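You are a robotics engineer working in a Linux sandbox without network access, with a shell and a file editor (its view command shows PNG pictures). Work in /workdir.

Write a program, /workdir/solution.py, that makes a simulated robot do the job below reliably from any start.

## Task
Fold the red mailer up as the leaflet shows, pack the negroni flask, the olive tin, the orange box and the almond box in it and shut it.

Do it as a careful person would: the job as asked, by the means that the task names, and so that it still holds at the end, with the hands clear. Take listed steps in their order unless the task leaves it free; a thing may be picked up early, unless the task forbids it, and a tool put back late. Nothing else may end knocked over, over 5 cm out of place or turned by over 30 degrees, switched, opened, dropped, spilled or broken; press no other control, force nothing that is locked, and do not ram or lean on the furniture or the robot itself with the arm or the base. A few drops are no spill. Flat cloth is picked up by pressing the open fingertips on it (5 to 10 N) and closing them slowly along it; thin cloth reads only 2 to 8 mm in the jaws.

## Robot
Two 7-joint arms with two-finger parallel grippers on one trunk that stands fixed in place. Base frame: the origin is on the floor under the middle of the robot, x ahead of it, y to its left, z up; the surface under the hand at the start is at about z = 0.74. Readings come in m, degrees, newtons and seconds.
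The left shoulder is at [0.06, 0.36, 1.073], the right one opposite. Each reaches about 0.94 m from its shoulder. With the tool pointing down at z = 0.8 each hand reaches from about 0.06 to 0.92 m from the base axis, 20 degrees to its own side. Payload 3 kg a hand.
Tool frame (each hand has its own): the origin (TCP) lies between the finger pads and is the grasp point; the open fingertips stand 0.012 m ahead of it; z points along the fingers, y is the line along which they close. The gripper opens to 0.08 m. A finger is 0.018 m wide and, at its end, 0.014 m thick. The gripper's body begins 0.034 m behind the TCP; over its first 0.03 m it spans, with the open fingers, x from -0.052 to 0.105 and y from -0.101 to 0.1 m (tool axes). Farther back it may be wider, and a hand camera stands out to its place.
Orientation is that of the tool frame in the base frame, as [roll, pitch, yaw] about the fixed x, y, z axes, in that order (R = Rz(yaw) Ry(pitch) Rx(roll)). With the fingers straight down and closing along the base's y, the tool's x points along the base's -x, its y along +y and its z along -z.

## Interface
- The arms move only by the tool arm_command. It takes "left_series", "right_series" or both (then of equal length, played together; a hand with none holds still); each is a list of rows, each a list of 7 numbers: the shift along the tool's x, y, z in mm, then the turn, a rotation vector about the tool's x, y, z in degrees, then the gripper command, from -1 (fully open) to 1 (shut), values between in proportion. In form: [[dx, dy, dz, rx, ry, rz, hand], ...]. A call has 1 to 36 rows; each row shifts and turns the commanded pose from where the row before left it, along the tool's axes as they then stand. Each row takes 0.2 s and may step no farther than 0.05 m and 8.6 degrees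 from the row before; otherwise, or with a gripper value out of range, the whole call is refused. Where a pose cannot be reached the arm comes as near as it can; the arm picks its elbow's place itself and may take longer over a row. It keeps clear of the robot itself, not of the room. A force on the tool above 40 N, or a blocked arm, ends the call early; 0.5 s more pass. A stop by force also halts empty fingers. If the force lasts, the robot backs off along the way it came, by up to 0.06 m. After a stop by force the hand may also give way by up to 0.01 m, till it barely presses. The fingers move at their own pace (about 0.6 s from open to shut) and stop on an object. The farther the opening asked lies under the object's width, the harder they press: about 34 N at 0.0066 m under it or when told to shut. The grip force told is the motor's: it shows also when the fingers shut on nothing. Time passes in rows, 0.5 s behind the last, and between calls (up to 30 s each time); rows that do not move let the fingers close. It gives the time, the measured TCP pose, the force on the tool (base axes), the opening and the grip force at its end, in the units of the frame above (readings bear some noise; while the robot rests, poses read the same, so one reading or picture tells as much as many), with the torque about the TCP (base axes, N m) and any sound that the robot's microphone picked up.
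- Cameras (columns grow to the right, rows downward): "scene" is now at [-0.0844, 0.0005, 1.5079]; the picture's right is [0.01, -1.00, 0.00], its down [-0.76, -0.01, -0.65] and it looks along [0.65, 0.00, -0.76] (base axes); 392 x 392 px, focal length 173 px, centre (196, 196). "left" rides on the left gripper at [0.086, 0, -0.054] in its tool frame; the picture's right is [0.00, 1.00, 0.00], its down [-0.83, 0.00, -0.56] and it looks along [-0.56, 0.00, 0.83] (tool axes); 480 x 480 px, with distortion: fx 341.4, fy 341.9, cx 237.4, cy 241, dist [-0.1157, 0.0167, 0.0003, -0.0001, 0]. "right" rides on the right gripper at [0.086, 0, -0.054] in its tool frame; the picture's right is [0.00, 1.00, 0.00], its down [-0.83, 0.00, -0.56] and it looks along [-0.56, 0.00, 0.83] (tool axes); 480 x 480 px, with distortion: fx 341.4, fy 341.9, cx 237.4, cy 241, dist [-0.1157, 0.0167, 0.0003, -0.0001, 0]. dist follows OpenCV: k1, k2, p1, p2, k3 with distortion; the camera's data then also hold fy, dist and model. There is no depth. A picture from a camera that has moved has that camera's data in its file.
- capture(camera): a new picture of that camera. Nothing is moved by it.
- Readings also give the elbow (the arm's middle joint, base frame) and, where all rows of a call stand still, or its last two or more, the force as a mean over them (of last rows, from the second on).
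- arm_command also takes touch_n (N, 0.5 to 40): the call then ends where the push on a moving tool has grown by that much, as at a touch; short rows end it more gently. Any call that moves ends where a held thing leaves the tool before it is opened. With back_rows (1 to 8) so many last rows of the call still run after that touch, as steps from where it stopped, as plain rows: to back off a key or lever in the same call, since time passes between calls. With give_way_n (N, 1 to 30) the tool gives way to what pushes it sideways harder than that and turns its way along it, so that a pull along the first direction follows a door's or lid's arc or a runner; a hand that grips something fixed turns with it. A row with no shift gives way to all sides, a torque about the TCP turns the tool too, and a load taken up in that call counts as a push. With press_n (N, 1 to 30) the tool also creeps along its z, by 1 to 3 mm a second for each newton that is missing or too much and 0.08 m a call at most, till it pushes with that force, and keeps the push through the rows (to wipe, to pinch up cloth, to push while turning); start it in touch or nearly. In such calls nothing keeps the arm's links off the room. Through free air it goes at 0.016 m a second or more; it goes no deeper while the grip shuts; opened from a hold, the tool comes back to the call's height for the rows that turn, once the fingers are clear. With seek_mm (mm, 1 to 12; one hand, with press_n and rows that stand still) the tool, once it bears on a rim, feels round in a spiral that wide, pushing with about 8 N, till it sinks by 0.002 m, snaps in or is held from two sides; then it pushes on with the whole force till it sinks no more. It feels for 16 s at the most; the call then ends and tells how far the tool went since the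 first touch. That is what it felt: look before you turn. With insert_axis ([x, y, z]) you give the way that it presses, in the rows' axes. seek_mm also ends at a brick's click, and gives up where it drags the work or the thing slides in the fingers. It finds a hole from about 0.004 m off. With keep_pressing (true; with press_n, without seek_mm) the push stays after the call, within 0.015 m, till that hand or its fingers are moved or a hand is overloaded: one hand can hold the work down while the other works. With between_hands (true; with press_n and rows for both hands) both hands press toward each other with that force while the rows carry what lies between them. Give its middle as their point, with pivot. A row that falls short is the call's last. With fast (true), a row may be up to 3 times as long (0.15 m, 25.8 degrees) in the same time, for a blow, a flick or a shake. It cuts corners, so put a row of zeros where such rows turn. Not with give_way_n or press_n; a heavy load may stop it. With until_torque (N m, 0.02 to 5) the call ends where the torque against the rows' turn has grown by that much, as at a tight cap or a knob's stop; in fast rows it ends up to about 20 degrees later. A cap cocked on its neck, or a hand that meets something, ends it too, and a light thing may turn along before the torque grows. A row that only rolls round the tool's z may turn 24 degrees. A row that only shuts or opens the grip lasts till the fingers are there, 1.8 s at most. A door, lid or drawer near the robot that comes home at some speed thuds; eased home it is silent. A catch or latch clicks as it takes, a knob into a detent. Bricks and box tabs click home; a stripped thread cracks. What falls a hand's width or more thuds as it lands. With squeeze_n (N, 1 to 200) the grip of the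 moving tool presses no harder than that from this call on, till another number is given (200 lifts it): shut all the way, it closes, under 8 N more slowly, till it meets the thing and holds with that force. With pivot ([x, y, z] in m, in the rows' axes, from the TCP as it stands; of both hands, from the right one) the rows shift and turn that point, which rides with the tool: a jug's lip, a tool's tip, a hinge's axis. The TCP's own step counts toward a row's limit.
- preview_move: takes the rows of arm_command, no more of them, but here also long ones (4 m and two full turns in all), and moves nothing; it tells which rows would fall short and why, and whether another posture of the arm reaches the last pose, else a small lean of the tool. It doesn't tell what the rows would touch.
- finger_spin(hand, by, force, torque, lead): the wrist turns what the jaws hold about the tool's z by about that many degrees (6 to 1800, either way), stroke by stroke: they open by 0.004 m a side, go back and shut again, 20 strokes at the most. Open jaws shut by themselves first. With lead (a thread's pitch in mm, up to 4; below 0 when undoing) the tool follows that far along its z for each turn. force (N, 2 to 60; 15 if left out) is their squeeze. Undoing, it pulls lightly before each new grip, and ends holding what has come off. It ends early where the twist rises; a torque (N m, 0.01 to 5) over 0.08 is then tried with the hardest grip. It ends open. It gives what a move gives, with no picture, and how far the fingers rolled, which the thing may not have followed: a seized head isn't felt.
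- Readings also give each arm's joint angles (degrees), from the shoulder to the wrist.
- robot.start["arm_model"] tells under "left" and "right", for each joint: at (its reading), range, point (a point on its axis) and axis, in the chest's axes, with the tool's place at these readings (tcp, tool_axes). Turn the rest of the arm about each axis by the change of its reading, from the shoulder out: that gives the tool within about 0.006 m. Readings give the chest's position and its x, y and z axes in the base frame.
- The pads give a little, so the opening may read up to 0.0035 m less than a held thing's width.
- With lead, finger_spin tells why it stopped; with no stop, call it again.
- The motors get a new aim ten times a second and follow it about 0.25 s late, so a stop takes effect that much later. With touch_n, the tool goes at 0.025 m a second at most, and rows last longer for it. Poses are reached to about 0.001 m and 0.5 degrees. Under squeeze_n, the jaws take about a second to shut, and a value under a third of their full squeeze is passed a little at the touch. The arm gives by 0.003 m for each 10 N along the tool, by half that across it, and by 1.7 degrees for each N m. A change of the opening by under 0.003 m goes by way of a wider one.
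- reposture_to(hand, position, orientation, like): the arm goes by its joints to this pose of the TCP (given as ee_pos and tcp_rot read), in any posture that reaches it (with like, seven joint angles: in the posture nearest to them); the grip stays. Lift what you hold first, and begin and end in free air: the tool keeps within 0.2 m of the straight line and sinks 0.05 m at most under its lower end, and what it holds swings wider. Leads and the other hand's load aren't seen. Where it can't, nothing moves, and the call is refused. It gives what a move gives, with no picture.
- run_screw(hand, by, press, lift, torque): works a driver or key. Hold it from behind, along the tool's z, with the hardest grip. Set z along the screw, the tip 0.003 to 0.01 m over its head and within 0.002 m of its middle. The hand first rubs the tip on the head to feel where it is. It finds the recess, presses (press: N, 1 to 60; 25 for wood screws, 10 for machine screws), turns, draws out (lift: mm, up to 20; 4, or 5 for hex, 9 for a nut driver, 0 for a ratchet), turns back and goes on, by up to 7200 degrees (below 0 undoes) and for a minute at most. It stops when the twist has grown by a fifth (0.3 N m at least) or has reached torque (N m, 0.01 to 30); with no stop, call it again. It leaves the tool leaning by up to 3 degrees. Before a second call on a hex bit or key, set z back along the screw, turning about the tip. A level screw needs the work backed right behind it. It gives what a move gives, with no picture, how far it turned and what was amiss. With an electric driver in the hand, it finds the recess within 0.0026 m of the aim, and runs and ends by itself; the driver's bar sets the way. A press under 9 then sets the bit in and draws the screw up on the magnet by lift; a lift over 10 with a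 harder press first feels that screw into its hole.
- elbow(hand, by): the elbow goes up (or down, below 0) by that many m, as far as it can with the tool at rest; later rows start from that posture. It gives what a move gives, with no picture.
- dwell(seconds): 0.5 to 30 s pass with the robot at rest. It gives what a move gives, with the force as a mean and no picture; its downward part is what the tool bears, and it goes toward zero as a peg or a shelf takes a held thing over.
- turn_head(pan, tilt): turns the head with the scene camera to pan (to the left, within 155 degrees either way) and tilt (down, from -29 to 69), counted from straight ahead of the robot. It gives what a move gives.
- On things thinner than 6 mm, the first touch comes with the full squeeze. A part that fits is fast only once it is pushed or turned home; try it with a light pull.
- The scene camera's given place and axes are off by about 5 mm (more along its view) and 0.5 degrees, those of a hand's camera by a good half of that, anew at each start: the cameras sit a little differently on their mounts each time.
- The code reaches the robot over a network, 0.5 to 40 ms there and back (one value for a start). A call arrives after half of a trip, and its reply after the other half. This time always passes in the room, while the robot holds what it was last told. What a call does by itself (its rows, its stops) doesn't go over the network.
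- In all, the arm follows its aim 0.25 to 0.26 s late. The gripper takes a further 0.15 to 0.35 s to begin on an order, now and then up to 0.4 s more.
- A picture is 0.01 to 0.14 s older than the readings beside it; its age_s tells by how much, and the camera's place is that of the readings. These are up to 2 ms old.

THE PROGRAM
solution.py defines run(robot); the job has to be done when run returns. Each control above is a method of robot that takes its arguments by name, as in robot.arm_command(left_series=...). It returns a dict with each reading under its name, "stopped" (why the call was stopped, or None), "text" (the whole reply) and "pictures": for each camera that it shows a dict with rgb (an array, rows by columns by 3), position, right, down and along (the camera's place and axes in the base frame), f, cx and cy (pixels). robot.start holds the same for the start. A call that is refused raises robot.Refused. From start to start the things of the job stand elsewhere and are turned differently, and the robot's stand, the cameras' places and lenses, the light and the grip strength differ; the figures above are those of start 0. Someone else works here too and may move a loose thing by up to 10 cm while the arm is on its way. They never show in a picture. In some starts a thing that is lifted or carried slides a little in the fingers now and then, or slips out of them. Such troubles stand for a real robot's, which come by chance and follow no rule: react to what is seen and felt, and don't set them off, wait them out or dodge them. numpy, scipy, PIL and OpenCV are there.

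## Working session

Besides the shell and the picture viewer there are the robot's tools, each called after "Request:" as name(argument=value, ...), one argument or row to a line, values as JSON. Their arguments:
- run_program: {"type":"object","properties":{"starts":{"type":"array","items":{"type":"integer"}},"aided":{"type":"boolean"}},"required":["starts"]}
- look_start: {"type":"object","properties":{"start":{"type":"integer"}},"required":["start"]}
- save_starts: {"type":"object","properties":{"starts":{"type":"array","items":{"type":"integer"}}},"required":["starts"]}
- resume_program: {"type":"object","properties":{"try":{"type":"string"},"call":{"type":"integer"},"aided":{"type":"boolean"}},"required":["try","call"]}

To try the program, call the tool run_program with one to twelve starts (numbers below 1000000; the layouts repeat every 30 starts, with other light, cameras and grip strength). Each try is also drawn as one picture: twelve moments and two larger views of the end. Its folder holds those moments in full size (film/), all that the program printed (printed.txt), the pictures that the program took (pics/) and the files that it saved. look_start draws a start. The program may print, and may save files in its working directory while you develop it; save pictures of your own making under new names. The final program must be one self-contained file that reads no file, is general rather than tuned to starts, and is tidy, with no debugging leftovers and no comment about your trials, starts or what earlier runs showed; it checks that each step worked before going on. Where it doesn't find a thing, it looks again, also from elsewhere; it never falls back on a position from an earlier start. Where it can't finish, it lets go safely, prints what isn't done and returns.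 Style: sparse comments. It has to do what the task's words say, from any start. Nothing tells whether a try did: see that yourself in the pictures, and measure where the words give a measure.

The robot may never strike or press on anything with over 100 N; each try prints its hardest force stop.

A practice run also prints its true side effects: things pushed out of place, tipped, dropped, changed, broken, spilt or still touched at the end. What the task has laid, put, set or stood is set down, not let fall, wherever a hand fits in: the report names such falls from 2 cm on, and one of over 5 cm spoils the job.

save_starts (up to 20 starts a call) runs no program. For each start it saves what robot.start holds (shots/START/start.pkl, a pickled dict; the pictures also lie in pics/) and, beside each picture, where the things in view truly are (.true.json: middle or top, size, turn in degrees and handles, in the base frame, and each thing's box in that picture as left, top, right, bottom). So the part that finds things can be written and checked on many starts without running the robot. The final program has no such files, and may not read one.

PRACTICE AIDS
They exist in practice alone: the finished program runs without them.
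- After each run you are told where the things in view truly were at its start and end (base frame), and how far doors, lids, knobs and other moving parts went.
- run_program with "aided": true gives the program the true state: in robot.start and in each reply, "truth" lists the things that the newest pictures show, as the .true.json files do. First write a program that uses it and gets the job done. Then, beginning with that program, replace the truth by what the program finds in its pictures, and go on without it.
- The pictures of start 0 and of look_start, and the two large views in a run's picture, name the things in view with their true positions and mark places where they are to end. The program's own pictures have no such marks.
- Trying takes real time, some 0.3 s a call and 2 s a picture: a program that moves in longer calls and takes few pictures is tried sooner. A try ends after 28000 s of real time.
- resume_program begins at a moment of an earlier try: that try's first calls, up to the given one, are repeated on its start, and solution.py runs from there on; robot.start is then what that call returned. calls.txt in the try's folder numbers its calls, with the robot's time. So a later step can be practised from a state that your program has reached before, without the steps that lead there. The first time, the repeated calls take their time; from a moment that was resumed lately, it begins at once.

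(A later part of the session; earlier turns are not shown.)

Request:
run_program(
  starts=[13,15,16,17,19,20,9,5],
  aided=true,
)

```text
start 13: the program ran to its end; ended at 920 s after 604 calls; force stops 0; side effects: olive tin was let fall 4 cm into its place; picture: runs/131_start13/film.png
truly, at the start (base frame, m): red mailer middle [0.539, 0.025, 0.741], turned -110.0 degrees; negroni flask middle [0.726, 0.251, 0.749], turned -168.0 degrees; red mailer inside top [0.543, 0.024, 0.743], turned -110.0 degrees; olive tin middle [0.629, 0.337, 0.749], turned 82.0 degrees; orange box middle [0.618, -0.362, 0.749], turned -161.0 degrees; almond box middle [0.48, -0.393, 0.75], turned 56.0 degrees; red mailer right back ear middle [0.579, -0.118, 0.741], turned to 0.0 degrees (shut 90.0, open 0.0); red mailer left front ear middle [0.498, 0.169, 0.741], turned to -0.0 degrees (shut 90.0, open 0.0); red mailer right inner wall middle [0.473, -0.156, 0.741], turned to 0.0 degrees (shut 90.0, open 0.0); red mailer right wall top middle [0.484, -0.126, 0.741], turned to 0.0 degrees (shut 90.0, open 0.0); red mailer right outer wall middle [0.495, -0.095, 0.741], turned to -0.0 degrees (shut 90.0, open 0.0); red mailer left outer wall middle [0.583, 0.145, 0.741], turned to -0.0 degrees (shut 90.0, open 0.0); red mailer left wall top middle [0.594, 0.176, 0.741], turned to 0.0 degrees (shut 90.0, open 0.0); red mailer right lid wing middle [0.667, -0.138, 0.741], turned to 0.0 degrees (shut 90.0, open 0.0); red mailer left inner wall middle [0.605, 0.207, 0.741], turned to 0.0 degrees (shut 90.0, open 0.0); red mailer front wall middle [0.456, 0.055, 0.741], turned to 0.0 degrees (shut 90.0, open 0.0)
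truly, at the end (base frame, m): red mailer middle [0.602, -0.004, 0.741], turned -93.0 degrees; red mailer left wall top middle [0.607, 0.091, 0.801], turned to 82.1 degrees (shut 90.0, open 0.0); red mailer left lid wing middle [0.607, 0.082, 0.776], turned to 93.1 degrees (shut 90.0, open 0.0); red mailer left outer wall middle [0.608, 0.094, 0.771], turned to 89.6 degrees (shut 90.0, open 0.0); red mailer left inner wall middle [0.607, 0.087, 0.772], turned to 97.1 degrees (shut 90.0, open 0.0); red mailer right wall top middle [0.596, -0.099, 0.801], turned to 81.5 degrees (shut 90.0, open 0.0); red mailer right outer wall middle [0.596, -0.102, 0.771], turned to 89.6 degrees (shut 90.0, open 0.0); red mailer lid middle [0.602, -0.004, 0.798], turned to 91.0 degrees (shut 90.0, open 0.0); red mailer right inner wall middle [0.597, -0.095, 0.772], turned to 97.8 degrees (shut 90.0, open 0.0); red mailer front wall middle [0.543, -0.001, 0.771], turned to 89.1 degrees (shut 90.0, open 0.0); red mailer tuck flap middle [0.546, -0.001, 0.77], turned to 88.6 degrees (shut 90.0, open 0.0); red mailer right lid wing middle [0.597, -0.09, 0.776], turned to 92.7 degrees (shut 90.0, open 0.0); red mailer back wall middle [0.66, -0.007, 0.771], turned to 91.3 degrees (shut 90.0, open 0.0); leaflet middle [0.944, -0.085, 0.873], turned -86.0 degrees
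truly, parts that move: red mailer right back ear turns from 90 (shut) to 0 (open) degrees: 0 at the start, -31.9 to 142 on the way, 89.5 at the end; red mailer left front ear turns from 90 (shut) to 0 (open) degrees: -0 at the start, -60.8 to 149.4 on the way, 89.5 at the end; red mailer right inner wall turns from 90 (shut) to 0 (open) degrees: 0 at the start, 0 to 110.3 on the way, 97.8 at the end; red mailer right wall top turns from 90 (shut) to 0 (open) degrees: 0 at the start, 0 to 90.9 on the way, 81.5 at the end; red mailer right outer wall turns from 90 (shut) to 0 (open) degrees: -0 at the start, -0.6 to 90.5 on the way, 89.6 at the end; red mailer left outer wall turns from 90 (shut) to 0 (open) degrees: -0 at the start, -1.6 to 90.4 on the way, 89.6 at the end; red mailer left wall top turns from 90 (shut) to 0 (open) degrees: 0 at the start, -0.1 to 98.2 on the way, 82.1 at the end; red mailer right lid wing turns from 90 (shut) to 0 (open) degrees: 0 at the start, 0 to 172 on the way, 92.7 at the end

start 15: the program ran to its end; ended at 765 s after 477 calls; force stops 0; side effects: parcel olives was dropped, not set down; olive tin was let fall 6 cm into its place; picture: runs/131_start15/film.png
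truly, at the start (base frame, m): red mailer middle [0.494, -0.079, 0.741], turned -89.0 degrees; negroni flask middle [0.483, 0.219, 0.749], turned 116.0 degrees; red mailer inside top [0.498, -0.079, 0.743], turned -89.0 degrees; olive tin middle [0.688, 0.105, 0.749], turned -56.0 degrees; orange box middle [0.537, -0.531, 0.749], turned -124.0 degrees; almond box middle [0.507, -0.377, 0.75], turned 47.0 degrees; red mailer right inner wall middle [0.498, -0.272, 0.741], turned to 0.0 degrees (shut 90.0, open 0.0); red mailer right wall top middle [0.497, -0.24, 0.741], turned to 0.0 degrees (shut 90.0, open 0.0); red mailer left wall top middle [0.491, 0.082, 0.741], turned to 0.0 degrees (shut 90.0, open 0.0); red mailer left outer wall middle [0.492, 0.049, 0.741], turned to -0.0 degrees (shut 90.0, open 0.0); red mailer left inner wall middle [0.491, 0.114, 0.741], turned to 0.0 degrees (shut 90.0, open 0.0); red mailer left front ear middle [0.405, 0.041, 0.741], turned to -0.0 degrees (shut 90.0, open 0.0); red mailer right outer wall middle [0.496, -0.207, 0.741], turned to -0.0 degrees (shut 90.0, open 0.0); red mailer right back ear middle [0.583, -0.198, 0.741], turned to 0.0 degrees (shut 90.0, open 0.0); red mailer left back ear middle [0.579, 0.044, 0.741], turned to 0.0 degrees (shut 90.0, open 0.0); red mailer right front ear middle [0.409, -0.201, 0.741], turned to -0.0 degrees (shut 90.0, open 0.0)
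truly, at the end (base frame, m): red mailer left wall top middle [0.573, 0.087, 0.801], turned to 82.8 degrees (shut 90.0, open 0.0); red mailer left lid wing middle [0.572, 0.079, 0.776], turned to 91.5 degrees (shut 90.0, open 0.0); red mailer left outer wall middle [0.573, 0.091, 0.771], turned to 89.6 degrees (shut 90.0, open 0.0); red mailer left inner wall middle [0.572, 0.083, 0.772], turned to 96.5 degrees (shut 90.0, open 0.0); red mailer right wall top middle [0.557, -0.103, 0.801], turned to 81.8 degrees (shut 90.0, open 0.0); red mailer right outer wall middle [0.556, -0.106, 0.771], turned to 89.6 degrees (shut 90.0, open 0.0); red mailer lid middle [0.565, -0.008, 0.798], turned to 91.0 degrees (shut 90.0, open 0.0); red mailer front wall middle [0.505, -0.003, 0.771], turned to 88.8 degrees (shut 90.0, open 0.0); red mailer right lid wing middle [0.557, -0.093, 0.776], turned to 93.2 degrees (shut 90.0, open 0.0); red mailer tuck flap middle [0.508, -0.003, 0.77], turned to 88.6 degrees (shut 90.0, open 0.0); red mailer back wall middle [0.623, -0.013, 0.771], turned to 91.3 degrees (shut 90.0, open 0.0); leaflet middle [0.891, -0.064, 0.873], turned -88.0 degrees
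truly, parts that move: red mailer right inner wall turns from 90 (shut) to 0 (open) degrees: 0 at the start, 0 to 103.9 on the way, 97.4 at the end; red mailer right wall top turns from 90 (shut) to 0 (open) degrees: 0 at the start, 0 to 93.9 on the way, 81.8 at the end; red mailer left wall top turns from 90 (shut) to 0 (open) degrees: 0 at the start, -0.2 to 98.1 on the way, 82.8 at the end; red mailer left outer wall turns from 90 (shut) to 0 (open) degrees: -0 at the start, -1.5 to 90.4 on the way, 89.6 at the end; red mailer left inner wall turns from 90 (shut) to 0 (open) degrees: 0 at the start, 0 to 103.4 on the way, 96.5 at the end; red mailer left front ear turns from 90 (shut) to 0 (open) degrees: -0 at the start, -55.3 to 149 on the way, 89.5 at the end; red mailer right outer wall turns from 90 (shut) to 0 (open) degrees: -0 at the start, -0.6 to 90.5 on the way, 89.6 at the end; red mailer right back ear turns from 90 (shut) to 0 (open) degrees: 0 at the start, -29.2 to 142.9 on the way, 89.5 at the end

start 16: the program ran to its end; ended at 736 s after 443 calls; force stops 0; side effects: none; picture: runs/131_start16/film.png
truly, at the start (base frame, m): red mailer middle [0.484, -0.066, 0.741], turned -89.0 degrees; negroni flask middle [0.538, 0.268, 0.749], turned 165.0 degrees; red mailer inside top [0.488, -0.066, 0.743], turned -89.0 degrees; olive tin middle [0.625, 0.176, 0.749], turned -91.0 degrees; orange box middle [0.506, -0.338, 0.749], turned -160.0 degrees; almond box middle [0.475, -0.489, 0.75], turned -18.0 degrees; red mailer right inner wall middle [0.486, -0.26, 0.741], turned to 0.0 degrees (shut 90.0, open 0.0); red mailer right wall top middle [0.486, -0.227, 0.741], turned to 0.0 degrees (shut 90.0, open 0.0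); red mailer right outer wall middle [0.486, -0.194, 0.741], turned to -0.0 degrees (shut 90.0, open 0.0); red mailer right back ear middle [0.573, -0.187, 0.741], turned to 0.0 degrees (shut 90.0, open 0.0); red mailer right front ear middle [0.398, -0.188, 0.741], turned to -0.0 degrees (shut 90.0, open 0.0); red mailer left front ear middle [0.396, 0.054, 0.741], turned to -0.0 degrees (shut 90.0, open 0.0); red mailer left outer wall middle [0.483, 0.062, 0.741], turned to -0.0 degrees (shut 90.0, open 0.0); red mailer left wall top middle [0.483, 0.094, 0.741], turned to 0.0 degrees (shut 90.0, open 0.0); red mailer left inner wall middle [0.483, 0.127, 0.741], turned to 0.0 degrees (shut 90.0, open 0.0); red mailer right lid wing middle [0.662, -0.173, 0.741], turned to 0.0 degrees (shut 90.0, open 0.0)
truly, at the end (base frame, m): red mailer middle [0.58, -0.008, 0.741], turned -93.0 degrees; red mailer left wall top middle [0.585, 0.087, 0.801], turned to 80.7 degrees (shut 90.0, open 0.0); red mailer left lid wing middle [0.585, 0.078, 0.776], turned to 93.6 degrees (shut 90.0, open 0.0); red mailer left outer wall middle [0.585, 0.091, 0.771], turned to 89.6 degrees (shut 90.0, open 0.0); red mailer left inner wall middle [0.585, 0.083, 0.773], turned to 98.5 degrees (shut 90.0, open 0.0); red mailer right wall top middle [0.575, -0.103, 0.801], turned to 81.3 degrees (shut 90.0, open 0.0); red mailer right outer wall middle [0.574, -0.106, 0.771], turned to 89.6 degrees (shut 90.0, open 0.0); red mailer lid middle [0.58, -0.008, 0.798], turned to 91.0 degrees (shut 90.0, open 0.0); red mailer front wall middle [0.52, -0.005, 0.771], turned to 89.0 degrees (shut 90.0, open 0.0); red mailer tuck flap middle [0.523, -0.005, 0.77], turned to 88.6 degrees (shut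 90.0, open 0.0); red mailer back wall middle [0.638, -0.011, 0.771], turned to 91.3 degrees (shut 90.0, open 0.0); leaflet middle [0.902, -0.105, 0.873], turned -93.0 degrees
truly, parts that move: red mailer right inner wall turns from 90 (shut) to 0 (open) degrees: 0 at the start, 0 to 109.7 on the way, 98 at the end; red mailer right wall top turns from 90 (shut) to 0 (open) degrees: 0 at the start, 0 to 97.5 on the way, 81.3 at the end; red mailer right outer wall turns from 90 (shut) to 0 (open) degrees: -0 at the start, -0.6 to 90.5 on the way, 89.6 at the end; red mailer right back ear turns from 90 (shut) to 0 (open) degrees: 0 at the start, -32.7 to 140.8 on the way, 89.5 at the end; red mailer right front ear turns from 90 (shut) to 0 (open) degrees: -0 at the start, -60.3 to 147.8 on the way, 89.5 at the end; red mailer left front ear turns from 90 (shut) to 0 (open) degrees: -0 at the start, -61.5 to 146.3 on the way, 89.5 at the end; red mailer left outer wall turns from 90 (shut) to 0 (open) degrees: -0 at the start, -1.4 to 90.4 on the way, 89.6 at the end; red mailer left wall top turns from 90 (shut) to 0 (open) degrees: 0 at the start, 0 to 97.9 on the way, 80.7 at the end

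start 17: the program ran to its end; ended at 853 s after 557 calls; force stops 0; side effects: almond box was let fall 4 cm into its place; picture: runs/131_start17/film.png
truly, at the start (base frame, m): red mailer middle [0.614, -0.158, 0.741], turned -89.0 degrees; negroni flask middle [0.583, 0.148, 0.749], turned 19.0 degrees; red mailer inside top [0.618, -0.158, 0.743], turned -89.0 degrees; olive tin middle [0.763, 0.081, 0.749], turned 68.0 degrees; orange box middle [0.796, -0.448, 0.749], turned -156.0 degrees; almond box middle [0.692, -0.44, 0.75], turned 15.0 degrees; red mailer left inner wall middle [0.61, 0.035, 0.741], turned to 0.0 degrees (shut 90.0, open 0.0); red mailer left wall top middle [0.611, 0.003, 0.741], turned to 0.0 degrees (shut 90.0, open 0.0); red mailer right front ear middle [0.53, -0.281, 0.741], turned to -0.0 degrees (shut 90.0, open 0.0); red mailer left front ear middle [0.525, -0.039, 0.741], turned to -0.0 degrees (shut 90.0, open 0.0); red mailer left outer wall middle [0.612, -0.03, 0.741], turned to -0.0 degrees (shut 90.0, open 0.0); red mailer right wall top middle [0.618, -0.319, 0.741], turned to 0.0 degrees (shut 90.0, open 0.0); red mailer right inner wall middle [0.618, -0.351, 0.741], turned to 0.0 degrees (shut 90.0, open 0.0); red mailer right outer wall middle [0.617, -0.286, 0.741], turned to -0.0 degrees (shut 90.0, open 0.0); red mailer left back ear middle [0.699, -0.035, 0.741], turned to 0.0 degrees (shut 90.0, open 0.0); red mailer front wall middle [0.526, -0.16, 0.741], turned to 0.0 degrees (shut 90.0, open 0.0)
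truly, at the end (base frame, m): red mailer middle [0.595, 0.003, 0.741], turned -94.0 degrees; red mailer left wall top middle [0.602, 0.098, 0.801], turned to 81.7 degrees (shut 90.0, open 0.0); red mailer left lid wing middle [0.602, 0.089, 0.776], turned to 93.0 degrees (shut 90.0, open 0.0); red mailer left outer wall middle [0.602, 0.101, 0.771], turned to 89.6 degrees (shut 90.0, open 0.0); red mailer left inner wall middle [0.602, 0.094, 0.772], turned to 97.5 degrees (shut 90.0, open 0.0); red mailer right wall top middle [0.588, -0.092, 0.801], turned to 82.5 degrees (shut 90.0, open 0.0); red mailer right outer wall middle [0.587, -0.095, 0.771], turned to 89.6 degrees (shut 90.0, open 0.0); red mailer lid middle [0.596, 0.003, 0.798], turned to 91.6 degrees (shut 90.0, open 0.0); red mailer front wall middle [0.535, 0.008, 0.771], turned to 89.0 degrees (shut 90.0, open 0.0); red mailer right inner wall middle [0.588, -0.088, 0.772], turned to 96.7 degrees (shut 90.0, open 0.0); red mailer tuck flap middle [0.539, 0.007, 0.77], turned to 87.9 degrees (shut 90.0, open 0.0); red mailer right lid wing middle [0.589, -0.083, 0.776], turned to 92.9 degrees (shut 90.0, open 0.0); red mailer back wall middle [0.653, -0.001, 0.771], turned to 90.7 degrees (shut 90.0, open 0.0)
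truly, parts that move: red mailer left inner wall turns from 90 (shut) to 0 (open) degrees: 0 at the start, 0 to 103.2 on the way, 97.5 at the end; red mailer left wall top turns from 90 (shut) to 0 (open) degrees: 0 at the start, -0.1 to 98.6 on the way, 81.7 at the end; red mailer right front ear turns from 90 (shut) to 0 (open) degrees: -0 at the start, -60.4 to 148.3 on the way, 89.5 at the end; red mailer left front ear turns from 90 (shut) to 0 (open) degrees: -0 at the start, -60.7 to 148.6 on the way, 89.5 at the end; red mailer left outer wall turns from 90 (shut) to 0 (open) degrees: -0 at the start, -1.5 to 90.4 on the way, 89.6 at the end; red mailer right wall top turns from 90 (shut) to 0 (open) degrees: 0 at the start, 0 to 97.6 on the way, 82.5 at the end; red mailer right inner wall turns from 90 (shut) to 0 (open) degrees: 0 at the start, 0 to 104 on the way, 96.7 at the end; red mailer right outer wall turns from 90 (shut) to 0 (open) degrees: -0 at the start, -0.7 to 90.5 on the way, 89.6 at the end

start 19: the program ran to its end; ended at 714 s after 433 calls; force stops 0; side effects: none; picture: runs/131_start19/film.png
truly, at the start (base frame, m): red mailer middle [0.624, -0.098, 0.741], turned 138.0 degrees; negroni flask middle [0.548, 0.143, 0.749], turned 168.0 degrees; red mailer inside top [0.621, -0.101, 0.743], turned 138.0 degrees; olive tin middle [0.628, 0.234, 0.749], turned -155.0 degrees; orange box middle [0.726, -0.37, 0.749], turned -159.0 degrees; almond box middle [0.581, -0.451, 0.75], turned 57.0 degrees; red mailer tuck flap middle [0.45, -0.29, 0.741], turned to -0.0 degrees (shut 90.0, open 0.0); red mailer lid middle [0.506, -0.228, 0.741], turned to -0.0 degrees (shut 90.0, open 0.0); red mailer right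 lid wing middle [0.425, -0.156, 0.741], turned to 0.0 degrees (shut 90.0, open 0.0); red mailer left lid wing middle [0.586, -0.302, 0.741], turned to 0.0 degrees (shut 90.0, open 0.0); red mailer back wall middle [0.564, -0.164, 0.741], turned to -0.0 degrees (shut 90.0, open 0.0); red mailer right back ear middle [0.475, -0.081, 0.741], turned to 0.0 degrees (shut 90.0, open 0.0); red mailer right front ear middle [0.592, 0.048, 0.741], turned to -0.0 degrees (shut 90.0, open 0.0); red mailer left back ear middle [0.655, -0.244, 0.741], turned to 0.0 degrees (shut 90.0, open 0.0); red mailer right outer wall middle [0.529, -0.012, 0.741], turned to -0.0 degrees (shut 90.0, open 0.0); red mailer front wall middle [0.683, -0.032, 0.741], turned to 0.0 degrees (shut 90.0, open 0.0)
truly, at the end (base frame, m): red mailer middle [0.594, -0.008, 0.741], turned -93.0 degrees; red mailer left wall top middle [0.598, 0.087, 0.801], turned to 81.7 degrees (shut 90.0, open 0.0); red mailer left front ear middle [0.564, 0.088, 0.771], turned to 89.5 degrees (shut 90.0, open 0.0); red mailer left lid wing middle [0.598, 0.078, 0.776], turned to 93.1 degrees (shut 90.0, open 0.0); red mailer left outer wall middle [0.598, 0.09, 0.771], turned to 89.6 degrees (shut 90.0, open 0.0); red mailer left inner wall middle [0.598, 0.083, 0.772], turned to 97.5 degrees (shut 90.0, open 0.0); red mailer right wall top middle [0.59, -0.103, 0.801], turned to 81.6 degrees (shut 90.0, open 0.0); red mailer right outer wall middle [0.589, -0.107, 0.771], turned to 89.6 degrees (shut 90.0, open 0.0); red mailer lid middle [0.594, -0.008, 0.798], turned to 91.0 degrees (shut 90.0, open 0.0); red mailer front wall middle [0.534, -0.005, 0.771], turned to 87.9 degrees (shut 90.0, open 0.0); red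 mailer right inner wall middle [0.59, -0.099, 0.772], turned to 97.7 degrees (shut 90.0, open 0.0); red mailer tuck flap middle [0.537, -0.006, 0.77], turned to 88.5 degrees (shut 90.0, open 0.0); red mailer right lid wing middle [0.59, -0.094, 0.776], turned to 93.2 degrees (shut 90.0, open 0.0); red mailer back wall middle [0.652, -0.011, 0.771], turned to 91.3 degrees (shut 90.0, open 0.0); leaflet middle [0.958, -0.148, 0.873], turned -91.0 degrees
truly, parts that move: red mailer tuck flap turns from 90 (shut) to 0 (open) degrees: -0 at the start, -0 to 112 on the way, 88.5 at the end; red mailer lid turns from 90 (shut) to 0 (open) degrees: -0 at the start, -4.8 to 91 on the way, 91 at the end; red mailer right lid wing turns from 90 (shut) to 0 (open) degrees: 0 at the start, 0 to 172 on the way, 93.2 at the end; red mailer left lid wing turns from 90 (shut) to 0 (open) degrees: 0 at the start, -10.5 to 172 on the way, 93.1 at the end; red mailer back wall turns from 90 (shut) to 0 (open) degrees: -0 at the start, -0.2 to 149.9 on the way, 91.3 at the end; red mailer right back ear turns from 90 (shut) to 0 (open) degrees: 0 at the start, -31 to 141.1 on the way, 89.5 at the end; red mailer right front ear turns from 90 (shut) to 0 (open) degrees: -0 at the start, -59.7 to 147.9 on the way, 89.5 at the end; red mailer left back ear turns from 90 (shut) to 0 (open) degrees: 0 at the start, -31 to 149.2 on the way, 89.5 at the end

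start 20: the program ran to its end; ended at 843 s after 556 calls; force stops 0; side effects: none; picture: runs/131_start20/film.png
truly, at the start (base frame, m): red mailer middle [0.55, 0.012, 0.741], turned -118.0 degrees; negroni flask middle [0.655, 0.39, 0.749], turned -53.0 degrees; red mailer inside top [0.553, 0.01, 0.743], turned -118.0 degrees; olive tin middle [0.744, 0.269, 0.749], turned -104.0 degrees; orange box middle [0.597, -0.293, 0.749], turned -34.0 degrees; almond box middle [0.615, -0.42, 0.75], turned 142.0 degrees; red mailer left inner wall middle [0.64, 0.183, 0.741], turned to 0.0 degrees (shut 90.0, open 0.0); red mailer left wall top middle [0.625, 0.154, 0.741], turned to 0.0 degrees (shut 90.0, open 0.0); red mailer left front ear middle [0.529, 0.16, 0.741], turned to -0.0 degrees (shut 90.0, open 0.0); red mailer right inner wall middle [0.46, -0.159, 0.741], turned to 0.0 degrees (shut 90.0, open 0.0); red mailer left outer wall middle [0.609, 0.125, 0.741], turned to -0.0 degrees (shut 90.0, open 0.0); red mailer right wall top middle [0.475, -0.131, 0.741], turned to 0.0 degrees (shut 90.0, open 0.0); red mailer right outer wall middle [0.49, -0.101, 0.741], turned to -0.0 degrees (shut 90.0, open 0.0); red mailer right back ear middle [0.571, -0.136, 0.741], turned to 0.0 degrees (shut 90.0, open 0.0); red mailer left back ear middle [0.683, 0.079, 0.741], turned to 0.0 degrees (shut 90.0, open 0.0); red mailer front wall middle [0.472, 0.053, 0.741], turned to 0.0 degrees (shut 90.0, open 0.0)
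truly, at the end (base frame, m): red mailer middle [0.598, -0.01, 0.741], turned -89.0 degrees; red mailer left wall top middle [0.596, 0.085, 0.801], turned to 81.5 degrees (shut 90.0, open 0.0); red mailer left lid wing middle [0.597, 0.076, 0.776], turned to 92.9 degrees (shut 90.0, open 0.0); red mailer left outer wall middle [0.596, 0.088, 0.771], turned to 89.6 degrees (shut 90.0, open 0.0); red mailer left inner wall middle [0.596, 0.081, 0.772], turned to 97.7 degrees (shut 90.0, open 0.0); red mailer right wall top middle [0.6, -0.106, 0.801], turned to 81.1 degrees (shut 90.0, open 0.0); red mailer right outer wall middle [0.601, -0.109, 0.771], turned to 89.6 degrees (shut 90.0, open 0.0); red mailer lid middle [0.599, -0.01, 0.798], turned to 91.5 degrees (shut 90.0, open 0.0); red mailer right inner wall middle [0.6, -0.102, 0.773], turned to 98.2 degrees (shut 90.0, open 0.0); red mailer front wall middle [0.539, -0.012, 0.771], turned to 89.6 degrees (shut 90.0, open 0.0); red mailer tuck flap middle [0.542, -0.012, 0.77], turned to 88.1 degrees (shut 90.0, open 0.0); red mailer back wall middle [0.657, -0.009, 0.771], turned to 90.8 degrees (shut 90.0, open 0.0)
truly, parts that move: red mailer left inner wall turns from 90 (shut) to 0 (open) degrees: 0 at the start, 0 to 109.8 on the way, 97.7 at the end; red mailer left wall top turns from 90 (shut) to 0 (open) degrees: 0 at the start, -0.1 to 98.4 on the way, 81.5 at the end; red mailer left front ear turns from 90 (shut) to 0 (open) degrees: -0 at the start, -60.6 to 148.7 on the way, 89.5 at the end; red mailer right inner wall turns from 90 (shut) to 0 (open) degrees: 0 at the start, 0 to 105.2 on the way, 98.2 at the end; red mailer left outer wall turns from 90 (shut) to 0 (open) degrees: -0 at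 the start, -1.8 to 90.4 on the way, 89.6 at the end; red mailer right wall top turns from 90 (shut) to 0 (open) degrees: 0 at the start, 0 to 97.7 on the way, 81.1 at the end; red mailer right outer wall turns from 90 (shut) to 0 (open) degrees: -0 at the start, -0.4 to 90.5 on the way, 89.6 at the end; red mailer right back ear turns from 90 (shut) to 0 (open) degrees: 0 at the start, -30.8 to 140.9 on the way, 89.5 at the end

start 9: the program ran to its end; ended at 816 s after 527 calls; force stops 0; side effects: olive tin was let fall 4 cm into its place; picture: runs/131_start9/film.png
truly, at the start (base frame, m): red mailer middle [0.558, -0.069, 0.741], turned -113.0 degrees; negroni flask middle [0.62, 0.362, 0.749], turned 163.0 degrees; red mailer inside top [0.562, -0.07, 0.743], turned -113.0 degrees; olive tin middle [0.677, 0.205, 0.749], turned 125.0 degrees; orange box middle [0.712, -0.36, 0.749], turned -31.0 degrees; almond box middle [0.505, -0.383, 0.75], turned 136.0 degrees; red mailer left inner wall middle [0.635, 0.108, 0.741], turned to 0.0 degrees (shut 90.0, open 0.0); red mailer left wall top middle [0.622, 0.079, 0.741], turned to 0.0 degrees (shut 90.0, open 0.0); red mailer left front ear middle [0.526, 0.077, 0.741], turned to -0.0 degrees (shut 90.0, open 0.0); red mailer right back ear middle [0.59, -0.215, 0.741], turned to 0.0 degrees (shut 90.0, open 0.0); red mailer right inner wall middle [0.482, -0.246, 0.741], turned to 0.0 degrees (shut 90.0, open 0.0); red mailer left outer wall middle [0.609, 0.049, 0.741], turned to -0.0 degrees (shut 90.0, open 0.0); red mailer right wall top middle [0.494, -0.217, 0.741], turned to 0.0 degrees (shut 90.0, open 0.0); red mailer right lid wing middle [0.677, -0.239, 0.741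], turned to 0.0 degrees (shut 90.0, open 0.0); red mailer right outer wall middle [0.507, -0.186, 0.741], turned to -0.0 degrees (shut 90.0, open 0.0); red mailer left back ear middle [0.686, 0.008, 0.741], turned to 0.0 degrees (shut 90.0, open 0.0)
truly, at the end (base frame, m): red mailer left wall top middle [0.595, 0.086, 0.801], turned to 82.1 degrees (shut 90.0, open 0.0); red mailer left lid wing middle [0.594, 0.077, 0.776], turned to 92.4 degrees (shut 90.0, open 0.0); red mailer left outer wall middle [0.595, 0.089, 0.771], turned to 89.6 degrees (shut 90.0, open 0.0); red mailer left inner wall middle [0.595, 0.082, 0.772], turned to 97.1 degrees (shut 90.0, open 0.0); red mailer right wall top middle [0.588, -0.104, 0.801], turned to 80.7 degrees (shut 90.0, open 0.0); red mailer right outer wall middle [0.587, -0.107, 0.771], turned to 89.6 degrees (shut 90.0, open 0.0); red mailer lid middle [0.591, -0.009, 0.798], turned to 91.0 degrees (shut 90.0, open 0.0); red mailer front wall middle [0.532, -0.007, 0.771], turned to 88.7 degrees (shut 90.0, open 0.0); red mailer tuck flap middle [0.535, -0.007, 0.77], turned to 88.6 degrees (shut 90.0, open 0.0); red mailer back wall middle [0.649, -0.011, 0.771], turned to 91.3 degrees (shut 90.0, open 0.0); leaflet middle [0.943, -0.047, 0.873], turned -86.0 degrees
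truly, parts that move: red mailer left inner wall turns from 90 (shut) to 0 (open) degrees: 0 at the start, 0 to 103.5 on the way, 97.1 at the end; red mailer left wall top turns from 90 (shut) to 0 (open) degrees: 0 at the start, -0.2 to 98.3 on the way, 82.1 at the end; red mailer left front ear turns from 90 (shut) to 0 (open) degrees: -0 at the start, -58.4 to 149.9 on the way, 89.5 at the end; red mailer right back ear turns from 90 (shut) to 0 (open) degrees: 0 at the start, -32.7 to 139.7 on the way, 89.5 at the end; red mailer right inner wall turns from 90 (shut) to 0 (open) degrees: 0 at the start, 0 to 109.2 on the way, 98.5 at the end; red mailer left outer wall turns from 90 (shut) to 0 (open) degrees: -0 at the start, -1.9 to 90.4 on the way, 89.6 at the end; red mailer right wall top turns from 90 (shut) to 0 (open) degrees: 0 at the start, 0 to 95.6 on the way, 80.7 at the end; red mailer right lid wing turns from 90 (shut) to 0 (open) degrees: 0 at the start, 0 to 172 on the way, 92.7 at the end

start 5: the program ran to its end; ended at 923 s after 614 calls; force stops 0; side effects: parcel almonds was dropped, not set down; almond box was let fall 5 cm into its place; picture: runs/131_start5/film.png
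truly, at the start (base frame, m): red mailer middle [0.53, -0.036, 0.741], turned 153.0 degrees; negroni flask middle [0.469, 0.287, 0.749], turned 148.0 degrees; red mailer inside top [0.528, -0.039, 0.743], turned 153.0 degrees; olive tin middle [0.678, 0.28, 0.749], turned 39.0 degrees; orange box middle [0.753, -0.289, 0.749], turned 155.0 degrees; almond box middle [0.47, -0.42, 0.75], turned 77.0 degrees; red mailer left lid wing middle [0.546, -0.243, 0.741], turned to 0.0 degrees (shut 90.0, open 0.0); red mailer right front ear middle [0.462, 0.097, 0.741], turned to -0.0 degrees (shut 90.0, open 0.0); red mailer left back ear middle [0.598, -0.169, 0.741], turned to 0.0 degrees (shut 90.0, open 0.0); red mailer front wall middle [0.57, 0.043, 0.741], turned to 0.0 degrees (shut 90.0, open 0.0); red mailer tuck flap middle [0.412, -0.266, 0.741], turned to -0.0 degrees (shut 90.0, open 0.0); red mailer lid middle [0.45, -0.192, 0.741], turned to -0.0 degrees (shut 90.0, open 0.0); red mailer back wall middle [0.49, -0.115, 0.741], turned to -0.0 degrees (shut 90.0, open 0.0); red mailer left wall top middle [0.673, -0.109, 0.741], turned to 0.0 degrees (shut 90.0, open 0.0); red mailer left inner wall middle [0.702, -0.124, 0.741], turned to 0.0 degrees (shut 90.0, open 0.0); red mailer left outer wall middle [0.644, -0.094, 0.741], turned to -0.0 degrees (shut 90.0, open 0.0)
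truly, at the end (base frame, m): red mailer left wall top middle [0.598, 0.083, 0.801], turned to 82.2 degrees (shut 90.0, open 0.0); red mailer left lid wing middle [0.598, 0.073, 0.776], turned to 93.0 degrees (shut 90.0, open 0.0); red mailer left outer wall middle [0.598, 0.086, 0.771], turned to 89.6 degrees (shut 90.0, open 0.0); red mailer left inner wall middle [0.598, 0.079, 0.772], turned to 97.1 degrees (shut 90.0, open 0.0); red mailer right wall top middle [0.589, -0.108, 0.801], turned to 81.1 degrees (shut 90.0, open 0.0); red mailer right outer wall middle [0.588, -0.111, 0.771], turned to 89.6 degrees (shut 90.0, open 0.0); red mailer right inner wall middle [0.589, -0.104, 0.773], turned to 98.1 degrees (shut 90.0, open 0.0); red mailer lid middle [0.594, -0.013, 0.798], turned to 91.0 degrees (shut 90.0, open 0.0); red mailer front wall middle [0.534, -0.01, 0.771], turned to 89.0 degrees (shut 90.0, open 0.0); red mailer tuck flap middle [0.537, -0.01, 0.77], turned to 88.6 degrees (shut 90.0, open 0.0); red mailer back wall middle [0.652, -0.015, 0.771], turned to 91.3 degrees (shut 90.0, open 0.0); leaflet middle [0.942, -0.057, 0.873], turned -86.0 degrees
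truly, parts that move: red mailer left lid wing turns from 90 (shut) to 0 (open) degrees: 0 at the start, -6 to 172 on the way, 93 at the end; red mailer right front ear turns from 90 (shut) to 0 (open) degrees: -0 at the start, -59.1 to 149.2 on the way, 89.5 at the end; red mailer left back ear turns from 90 (shut) to 0 (open) degrees: 0 at the start, -29.9 to 148.2 on the way, 89.5 at the end; red mailer front wall turns from 90 (shut) to 0 (open) degrees: 0 at the start, 0 to 155.2 on the way, 89 at the end; red mailer tuck flap turns from 90 (shut) to 0 (open) degrees: -0 at the start, -0 to 119.5 on the way, 88.6 at the end; red mailer lid turns from 90 (shut) to 0 (open) degrees: -0 at the start, -3 to 91 on the way, 91 at the end; red mailer back wall turns from 90 (shut) to 0 (open) degrees: -0 at the start, -0.2 to 149.6 on the way, 91.3 at the end; red mailer left wall top turns from 90 (shut) to 0 (open) degrees: 0 at the start, -0.1 to 97.9 on the way, 82.2 at the end
```

```bash
cd /workdir; for d in runs/131_*; do echo $d; grep -E "== DROP| IN |LET GO|FAILED|DONE|STOP" $d/trace.txt | grep -v "left the tool" | sed -E 's/ [a-z]{3}\[-?[345][0-9]{2} [^]]*\]y[-0-9]*t[0-9]*//g' | cut -c1-170; done
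```

```text
runs/131_start13
 IN negroni flask [-32. 8.] | neg[-32 5 12]y-1t0
== DROP orange box 139
 IN orange box None | neg[-32 5 12]y-1t0 ora[114 2 23]y4t90
 IN orange box None | neg[-37 5 12]y-1t0 ora[114 2 23]y4t90
 IN orange box None | neg[-32 5 12]y-1t0 ora[167 2 23]y7t90
 IN orange box [34. -2.] | neg[-31 5 12]y-1t0 ora[35 6 12]y0t0
== DROP olive tin 126
 IN olive tin [-68. 8.] | neg[-30 5 12]y0t0 oli[-65 2 26]y-1t90 ora[35 6 12]y0t0
 IN olive tin [-46. 2.] | neg[-11 6 12]y0t0 oli[-50 3 23]y0t149 ora[34 6 12]y0t0
 IN almond box [34. 8.] | neg[-10 6 12]y0t0 oli[-49 3 23]y0t149 ora[35 6 12]y0t0 alm[35 4 31]y-1t0
== DONE call 604 real 1394s robot 920s
runs/131_start15
 IN negroni flask [-32. 8.] | neg[-32 6 12]y-1t0
== DROP orange box 148
 IN orange box None | neg[-32 6 12]y-1t0 ora[185 4 82]y0t0
 IN orange box [30. -4.] | neg[-34 6 12]y-1t0 ora[33 3 12]y0t180
== DROP olive tin 113
 IN olive tin [-66. 8.] | neg[-34 6 12]y-1t0 oli[-66 3 26]y-3t90 ora[33 3 12]y0t180
 IN olive tin [-46. 2.] | neg[-13 6 12]y-1t0 oli[-53 5 23]y-1t150 ora[33 3 12]y0t180
 IN almond box [34. 8.] | neg[-14 6 12]y-1t0 oli[-54 5 23]y-1t150 ora[32 3 12]y0t180 alm[33 2 31]y-1t0
== DONE call 477 real 1183s robot 765s
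runs/131_start16
 IN negroni flask [-34. 8.] | neg[-33 5 12]y0t0
== DROP orange box 137
 IN orange box None | neg[-33 5 12]y0t0 ora[152 -4 9]y6t180
 IN orange box [31. -2.] | neg[-34 5 12]y0t0 ora[32 6 12]y0t180
== DROP olive tin 145
 IN olive tin [30. 18.] | neg[-33 5 12]y0t0 oli[-254 23 9]y-5t0 ora[32 6 12]y0t180
 IN olive tin [-28. 8.] | neg[-33 5 12]y0t0 oli[-36 3 31]y0t0 ora[32 5 12]y0t180
 IN almond box [36. 12.] | neg[-33 5 12]y0t0 oli[-36 3 31]y0t0 ora[32 5 12]y0t180 alm[35 4 31]y-1t0
== DONE call 443 real 1143s robot 736s
runs/131_start17
== DROP negroni flask 143
 IN negroni flask None | neg[-178 -29 9]y8t180
 IN negroni flask None | neg[-35 -1 12]y-0t180
 IN orange box [30. -4.] | neg[-35 -1 12]y-0t180 ora[31 5 12]y-0t0
 IN olive tin [-32. 10.] | neg[-35 -1 12]y-0t180 oli[-35 5 31]y-0t0 ora[31 5 12]y-0t0
== DROP almond box 106
 IN almond box [78. 28.] | neg[-38 -1 12]y-1t180 oli[-38 6 31]y-1t0 ora[28 5 12]y-0t0 alm[68 2 37]y-0t66
 IN almond box [63. 12.] | neg[-34 -2 12]y0t180 oli[-34 4 31]y0t0 ora[11 5 12]y0t0 alm[66 1 13]y0t0
 IN almond box [40. 6.] | neg[-49 0 12]y0t180 oli[-48 6 31]y-1t0 ora[-4 7 12]y0t0 alm[41 2 13]y0t0
== DONE call 557 real 1337s robot 853s
runs/131_start19
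 IN negroni flask [-32. 6.] | neg[-33 4 12]y0t0
== DROP orange box 107
 IN orange box None | neg[-33 4 12]y0t0 ora[145 7 79]y0t0
 IN orange box [32. -8.] | neg[-33 4 12]y0t0 ora[33 2 12]y0t180
== DROP olive tin 114
 IN olive tin [36. -12.] | neg[-33 4 12]y0t0 oli[-135 1 9]y-3t180 ora[33 2 12]y0t180
 IN olive tin [-26. 8.] | neg[-33 4 12]y0t0 oli[-33 5 31]y0t180 ora[33 3 12]y0t180
 IN almond box [36. 8.] | neg[-33 4 12]y0t0 oli[-33 5 31]y0t180 ora[33 3 12]y0t180 alm[35 4 31]y0t0
== DONE call 433 real 1131s robot 714s
runs/131_start20
== DROP negroni flask 135
 IN negroni flask None | neg[-160 25 9]y30t180
 IN negroni flask None | neg[-34 1 12]y-0t180
 IN orange box [70. 12.] | neg[-34 1 12]y-0t180 ora[67 2 26]y1t90
 IN orange box [34. -4.] | neg[-34 2 12]y0t180 ora[34 1 12]y1t180
 IN olive tin [-26. 6.] | neg[-33 1 12]y-0t180 oli[-35 4 31]y-0t0 ora[35 1 12]y1t180
== DROP almond box 123
 IN almond box None | neg[-33 1 12]y-0t180 oli[-35 4 31]y-0t0 ora[35 1 12]y1t180 alm[167 3 10]y-0t180
 IN almond box [34. 8.] | neg[-33 1 12]y-0t180 oli[-35 4 31]y-0t0 ora[35 1 12]y1t180 alm[34 6 31]y-0t180
== DONE call 556 real 1340s robot 843s
runs/131_start5
== DROP negroni flask 144
 IN negroni flask None | neg[-150 18 9]y2t180
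 IN negroni flask None | neg[-132 6 9]y-0t180
 IN negroni flask None | neg[-34 6 12]y0t180
 IN orange box [32. -4.] | neg[-35 6 12]y-0t180 ora[32 4 12]y1t0
 IN olive tin [-30. 10.] | neg[-35 6 12]y-0t180 oli[-33 4 31]y-0t0 ora[32 4 12]y1t0
== DROP almond box 109
 IN almond box [72. 16.] | neg[-35 6 12]y-0t180 oli[-33 4 31]y-0t0 ora[32 4 12]y1t0 alm[68 6 25]y-2t90
 IN almond box [54. 8.] | neg[-35 6 12]y-0t180 oli[-33 4 31]y-0t0 ora[23 5 12]y-3t0 alm[55 6 26]y-3t135
 IN almond box [40. 10.] | neg[-35 6 12]y-0t180 oli[-33 4 31]y-0t0 ora[22 5 12]y-3t0 alm[40 5 31]y-2t180
== DONE call 614 real 1433s robot 923s
runs/131_start9
 IN negroni flask [-34. 12.] | neg[-34 5 12]y0t0
== DROP orange box 125
 IN orange box None | neg[-34 5 12]y0t0 ora[144 6 9]y0t180
 IN orange box [32. -8.] | neg[-34 5 12]y0t0 ora[31 3 12]y0t180
== DROP olive tin 127
 IN olive tin [-50. 12.] | neg[-34 5 12]y0t0 oli[-64 6 28]y0t118 ora[31 3 12]y0t180
 IN olive tin [-48. 10.] | neg[-30 6 12]y0t0 oli[-65 4 24]y0t145 ora[32 3 12]y0t180
 IN olive tin [-42. 10.] | neg[-29 6 12]y0t0 oli[-48 6 31]y0t180 ora[32 3 12]y0t180
 IN almond box [36. 16.] | neg[-29 5 12]y0t0 oli[-48 5 31]y0t180 ora[32 3 12]y0t180 alm[37 10 31]y0t0
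== DONE call 527 real 1261s robot 816s
```

```bash
cd /workdir && dev/b final && cp solution.py dev/final_132.py && wc -l solution.py && grep -n -i "truth\|hook\|debug\|open(\|imwrite\|pickle" solution.py; python3 -c "import ast;ast.parse(open('solution.py').read())"; python3 -m pyflakes solution.py 2>&1 | head
```

```text
1599 solution.py
python3.13: No module named pyflakes
```

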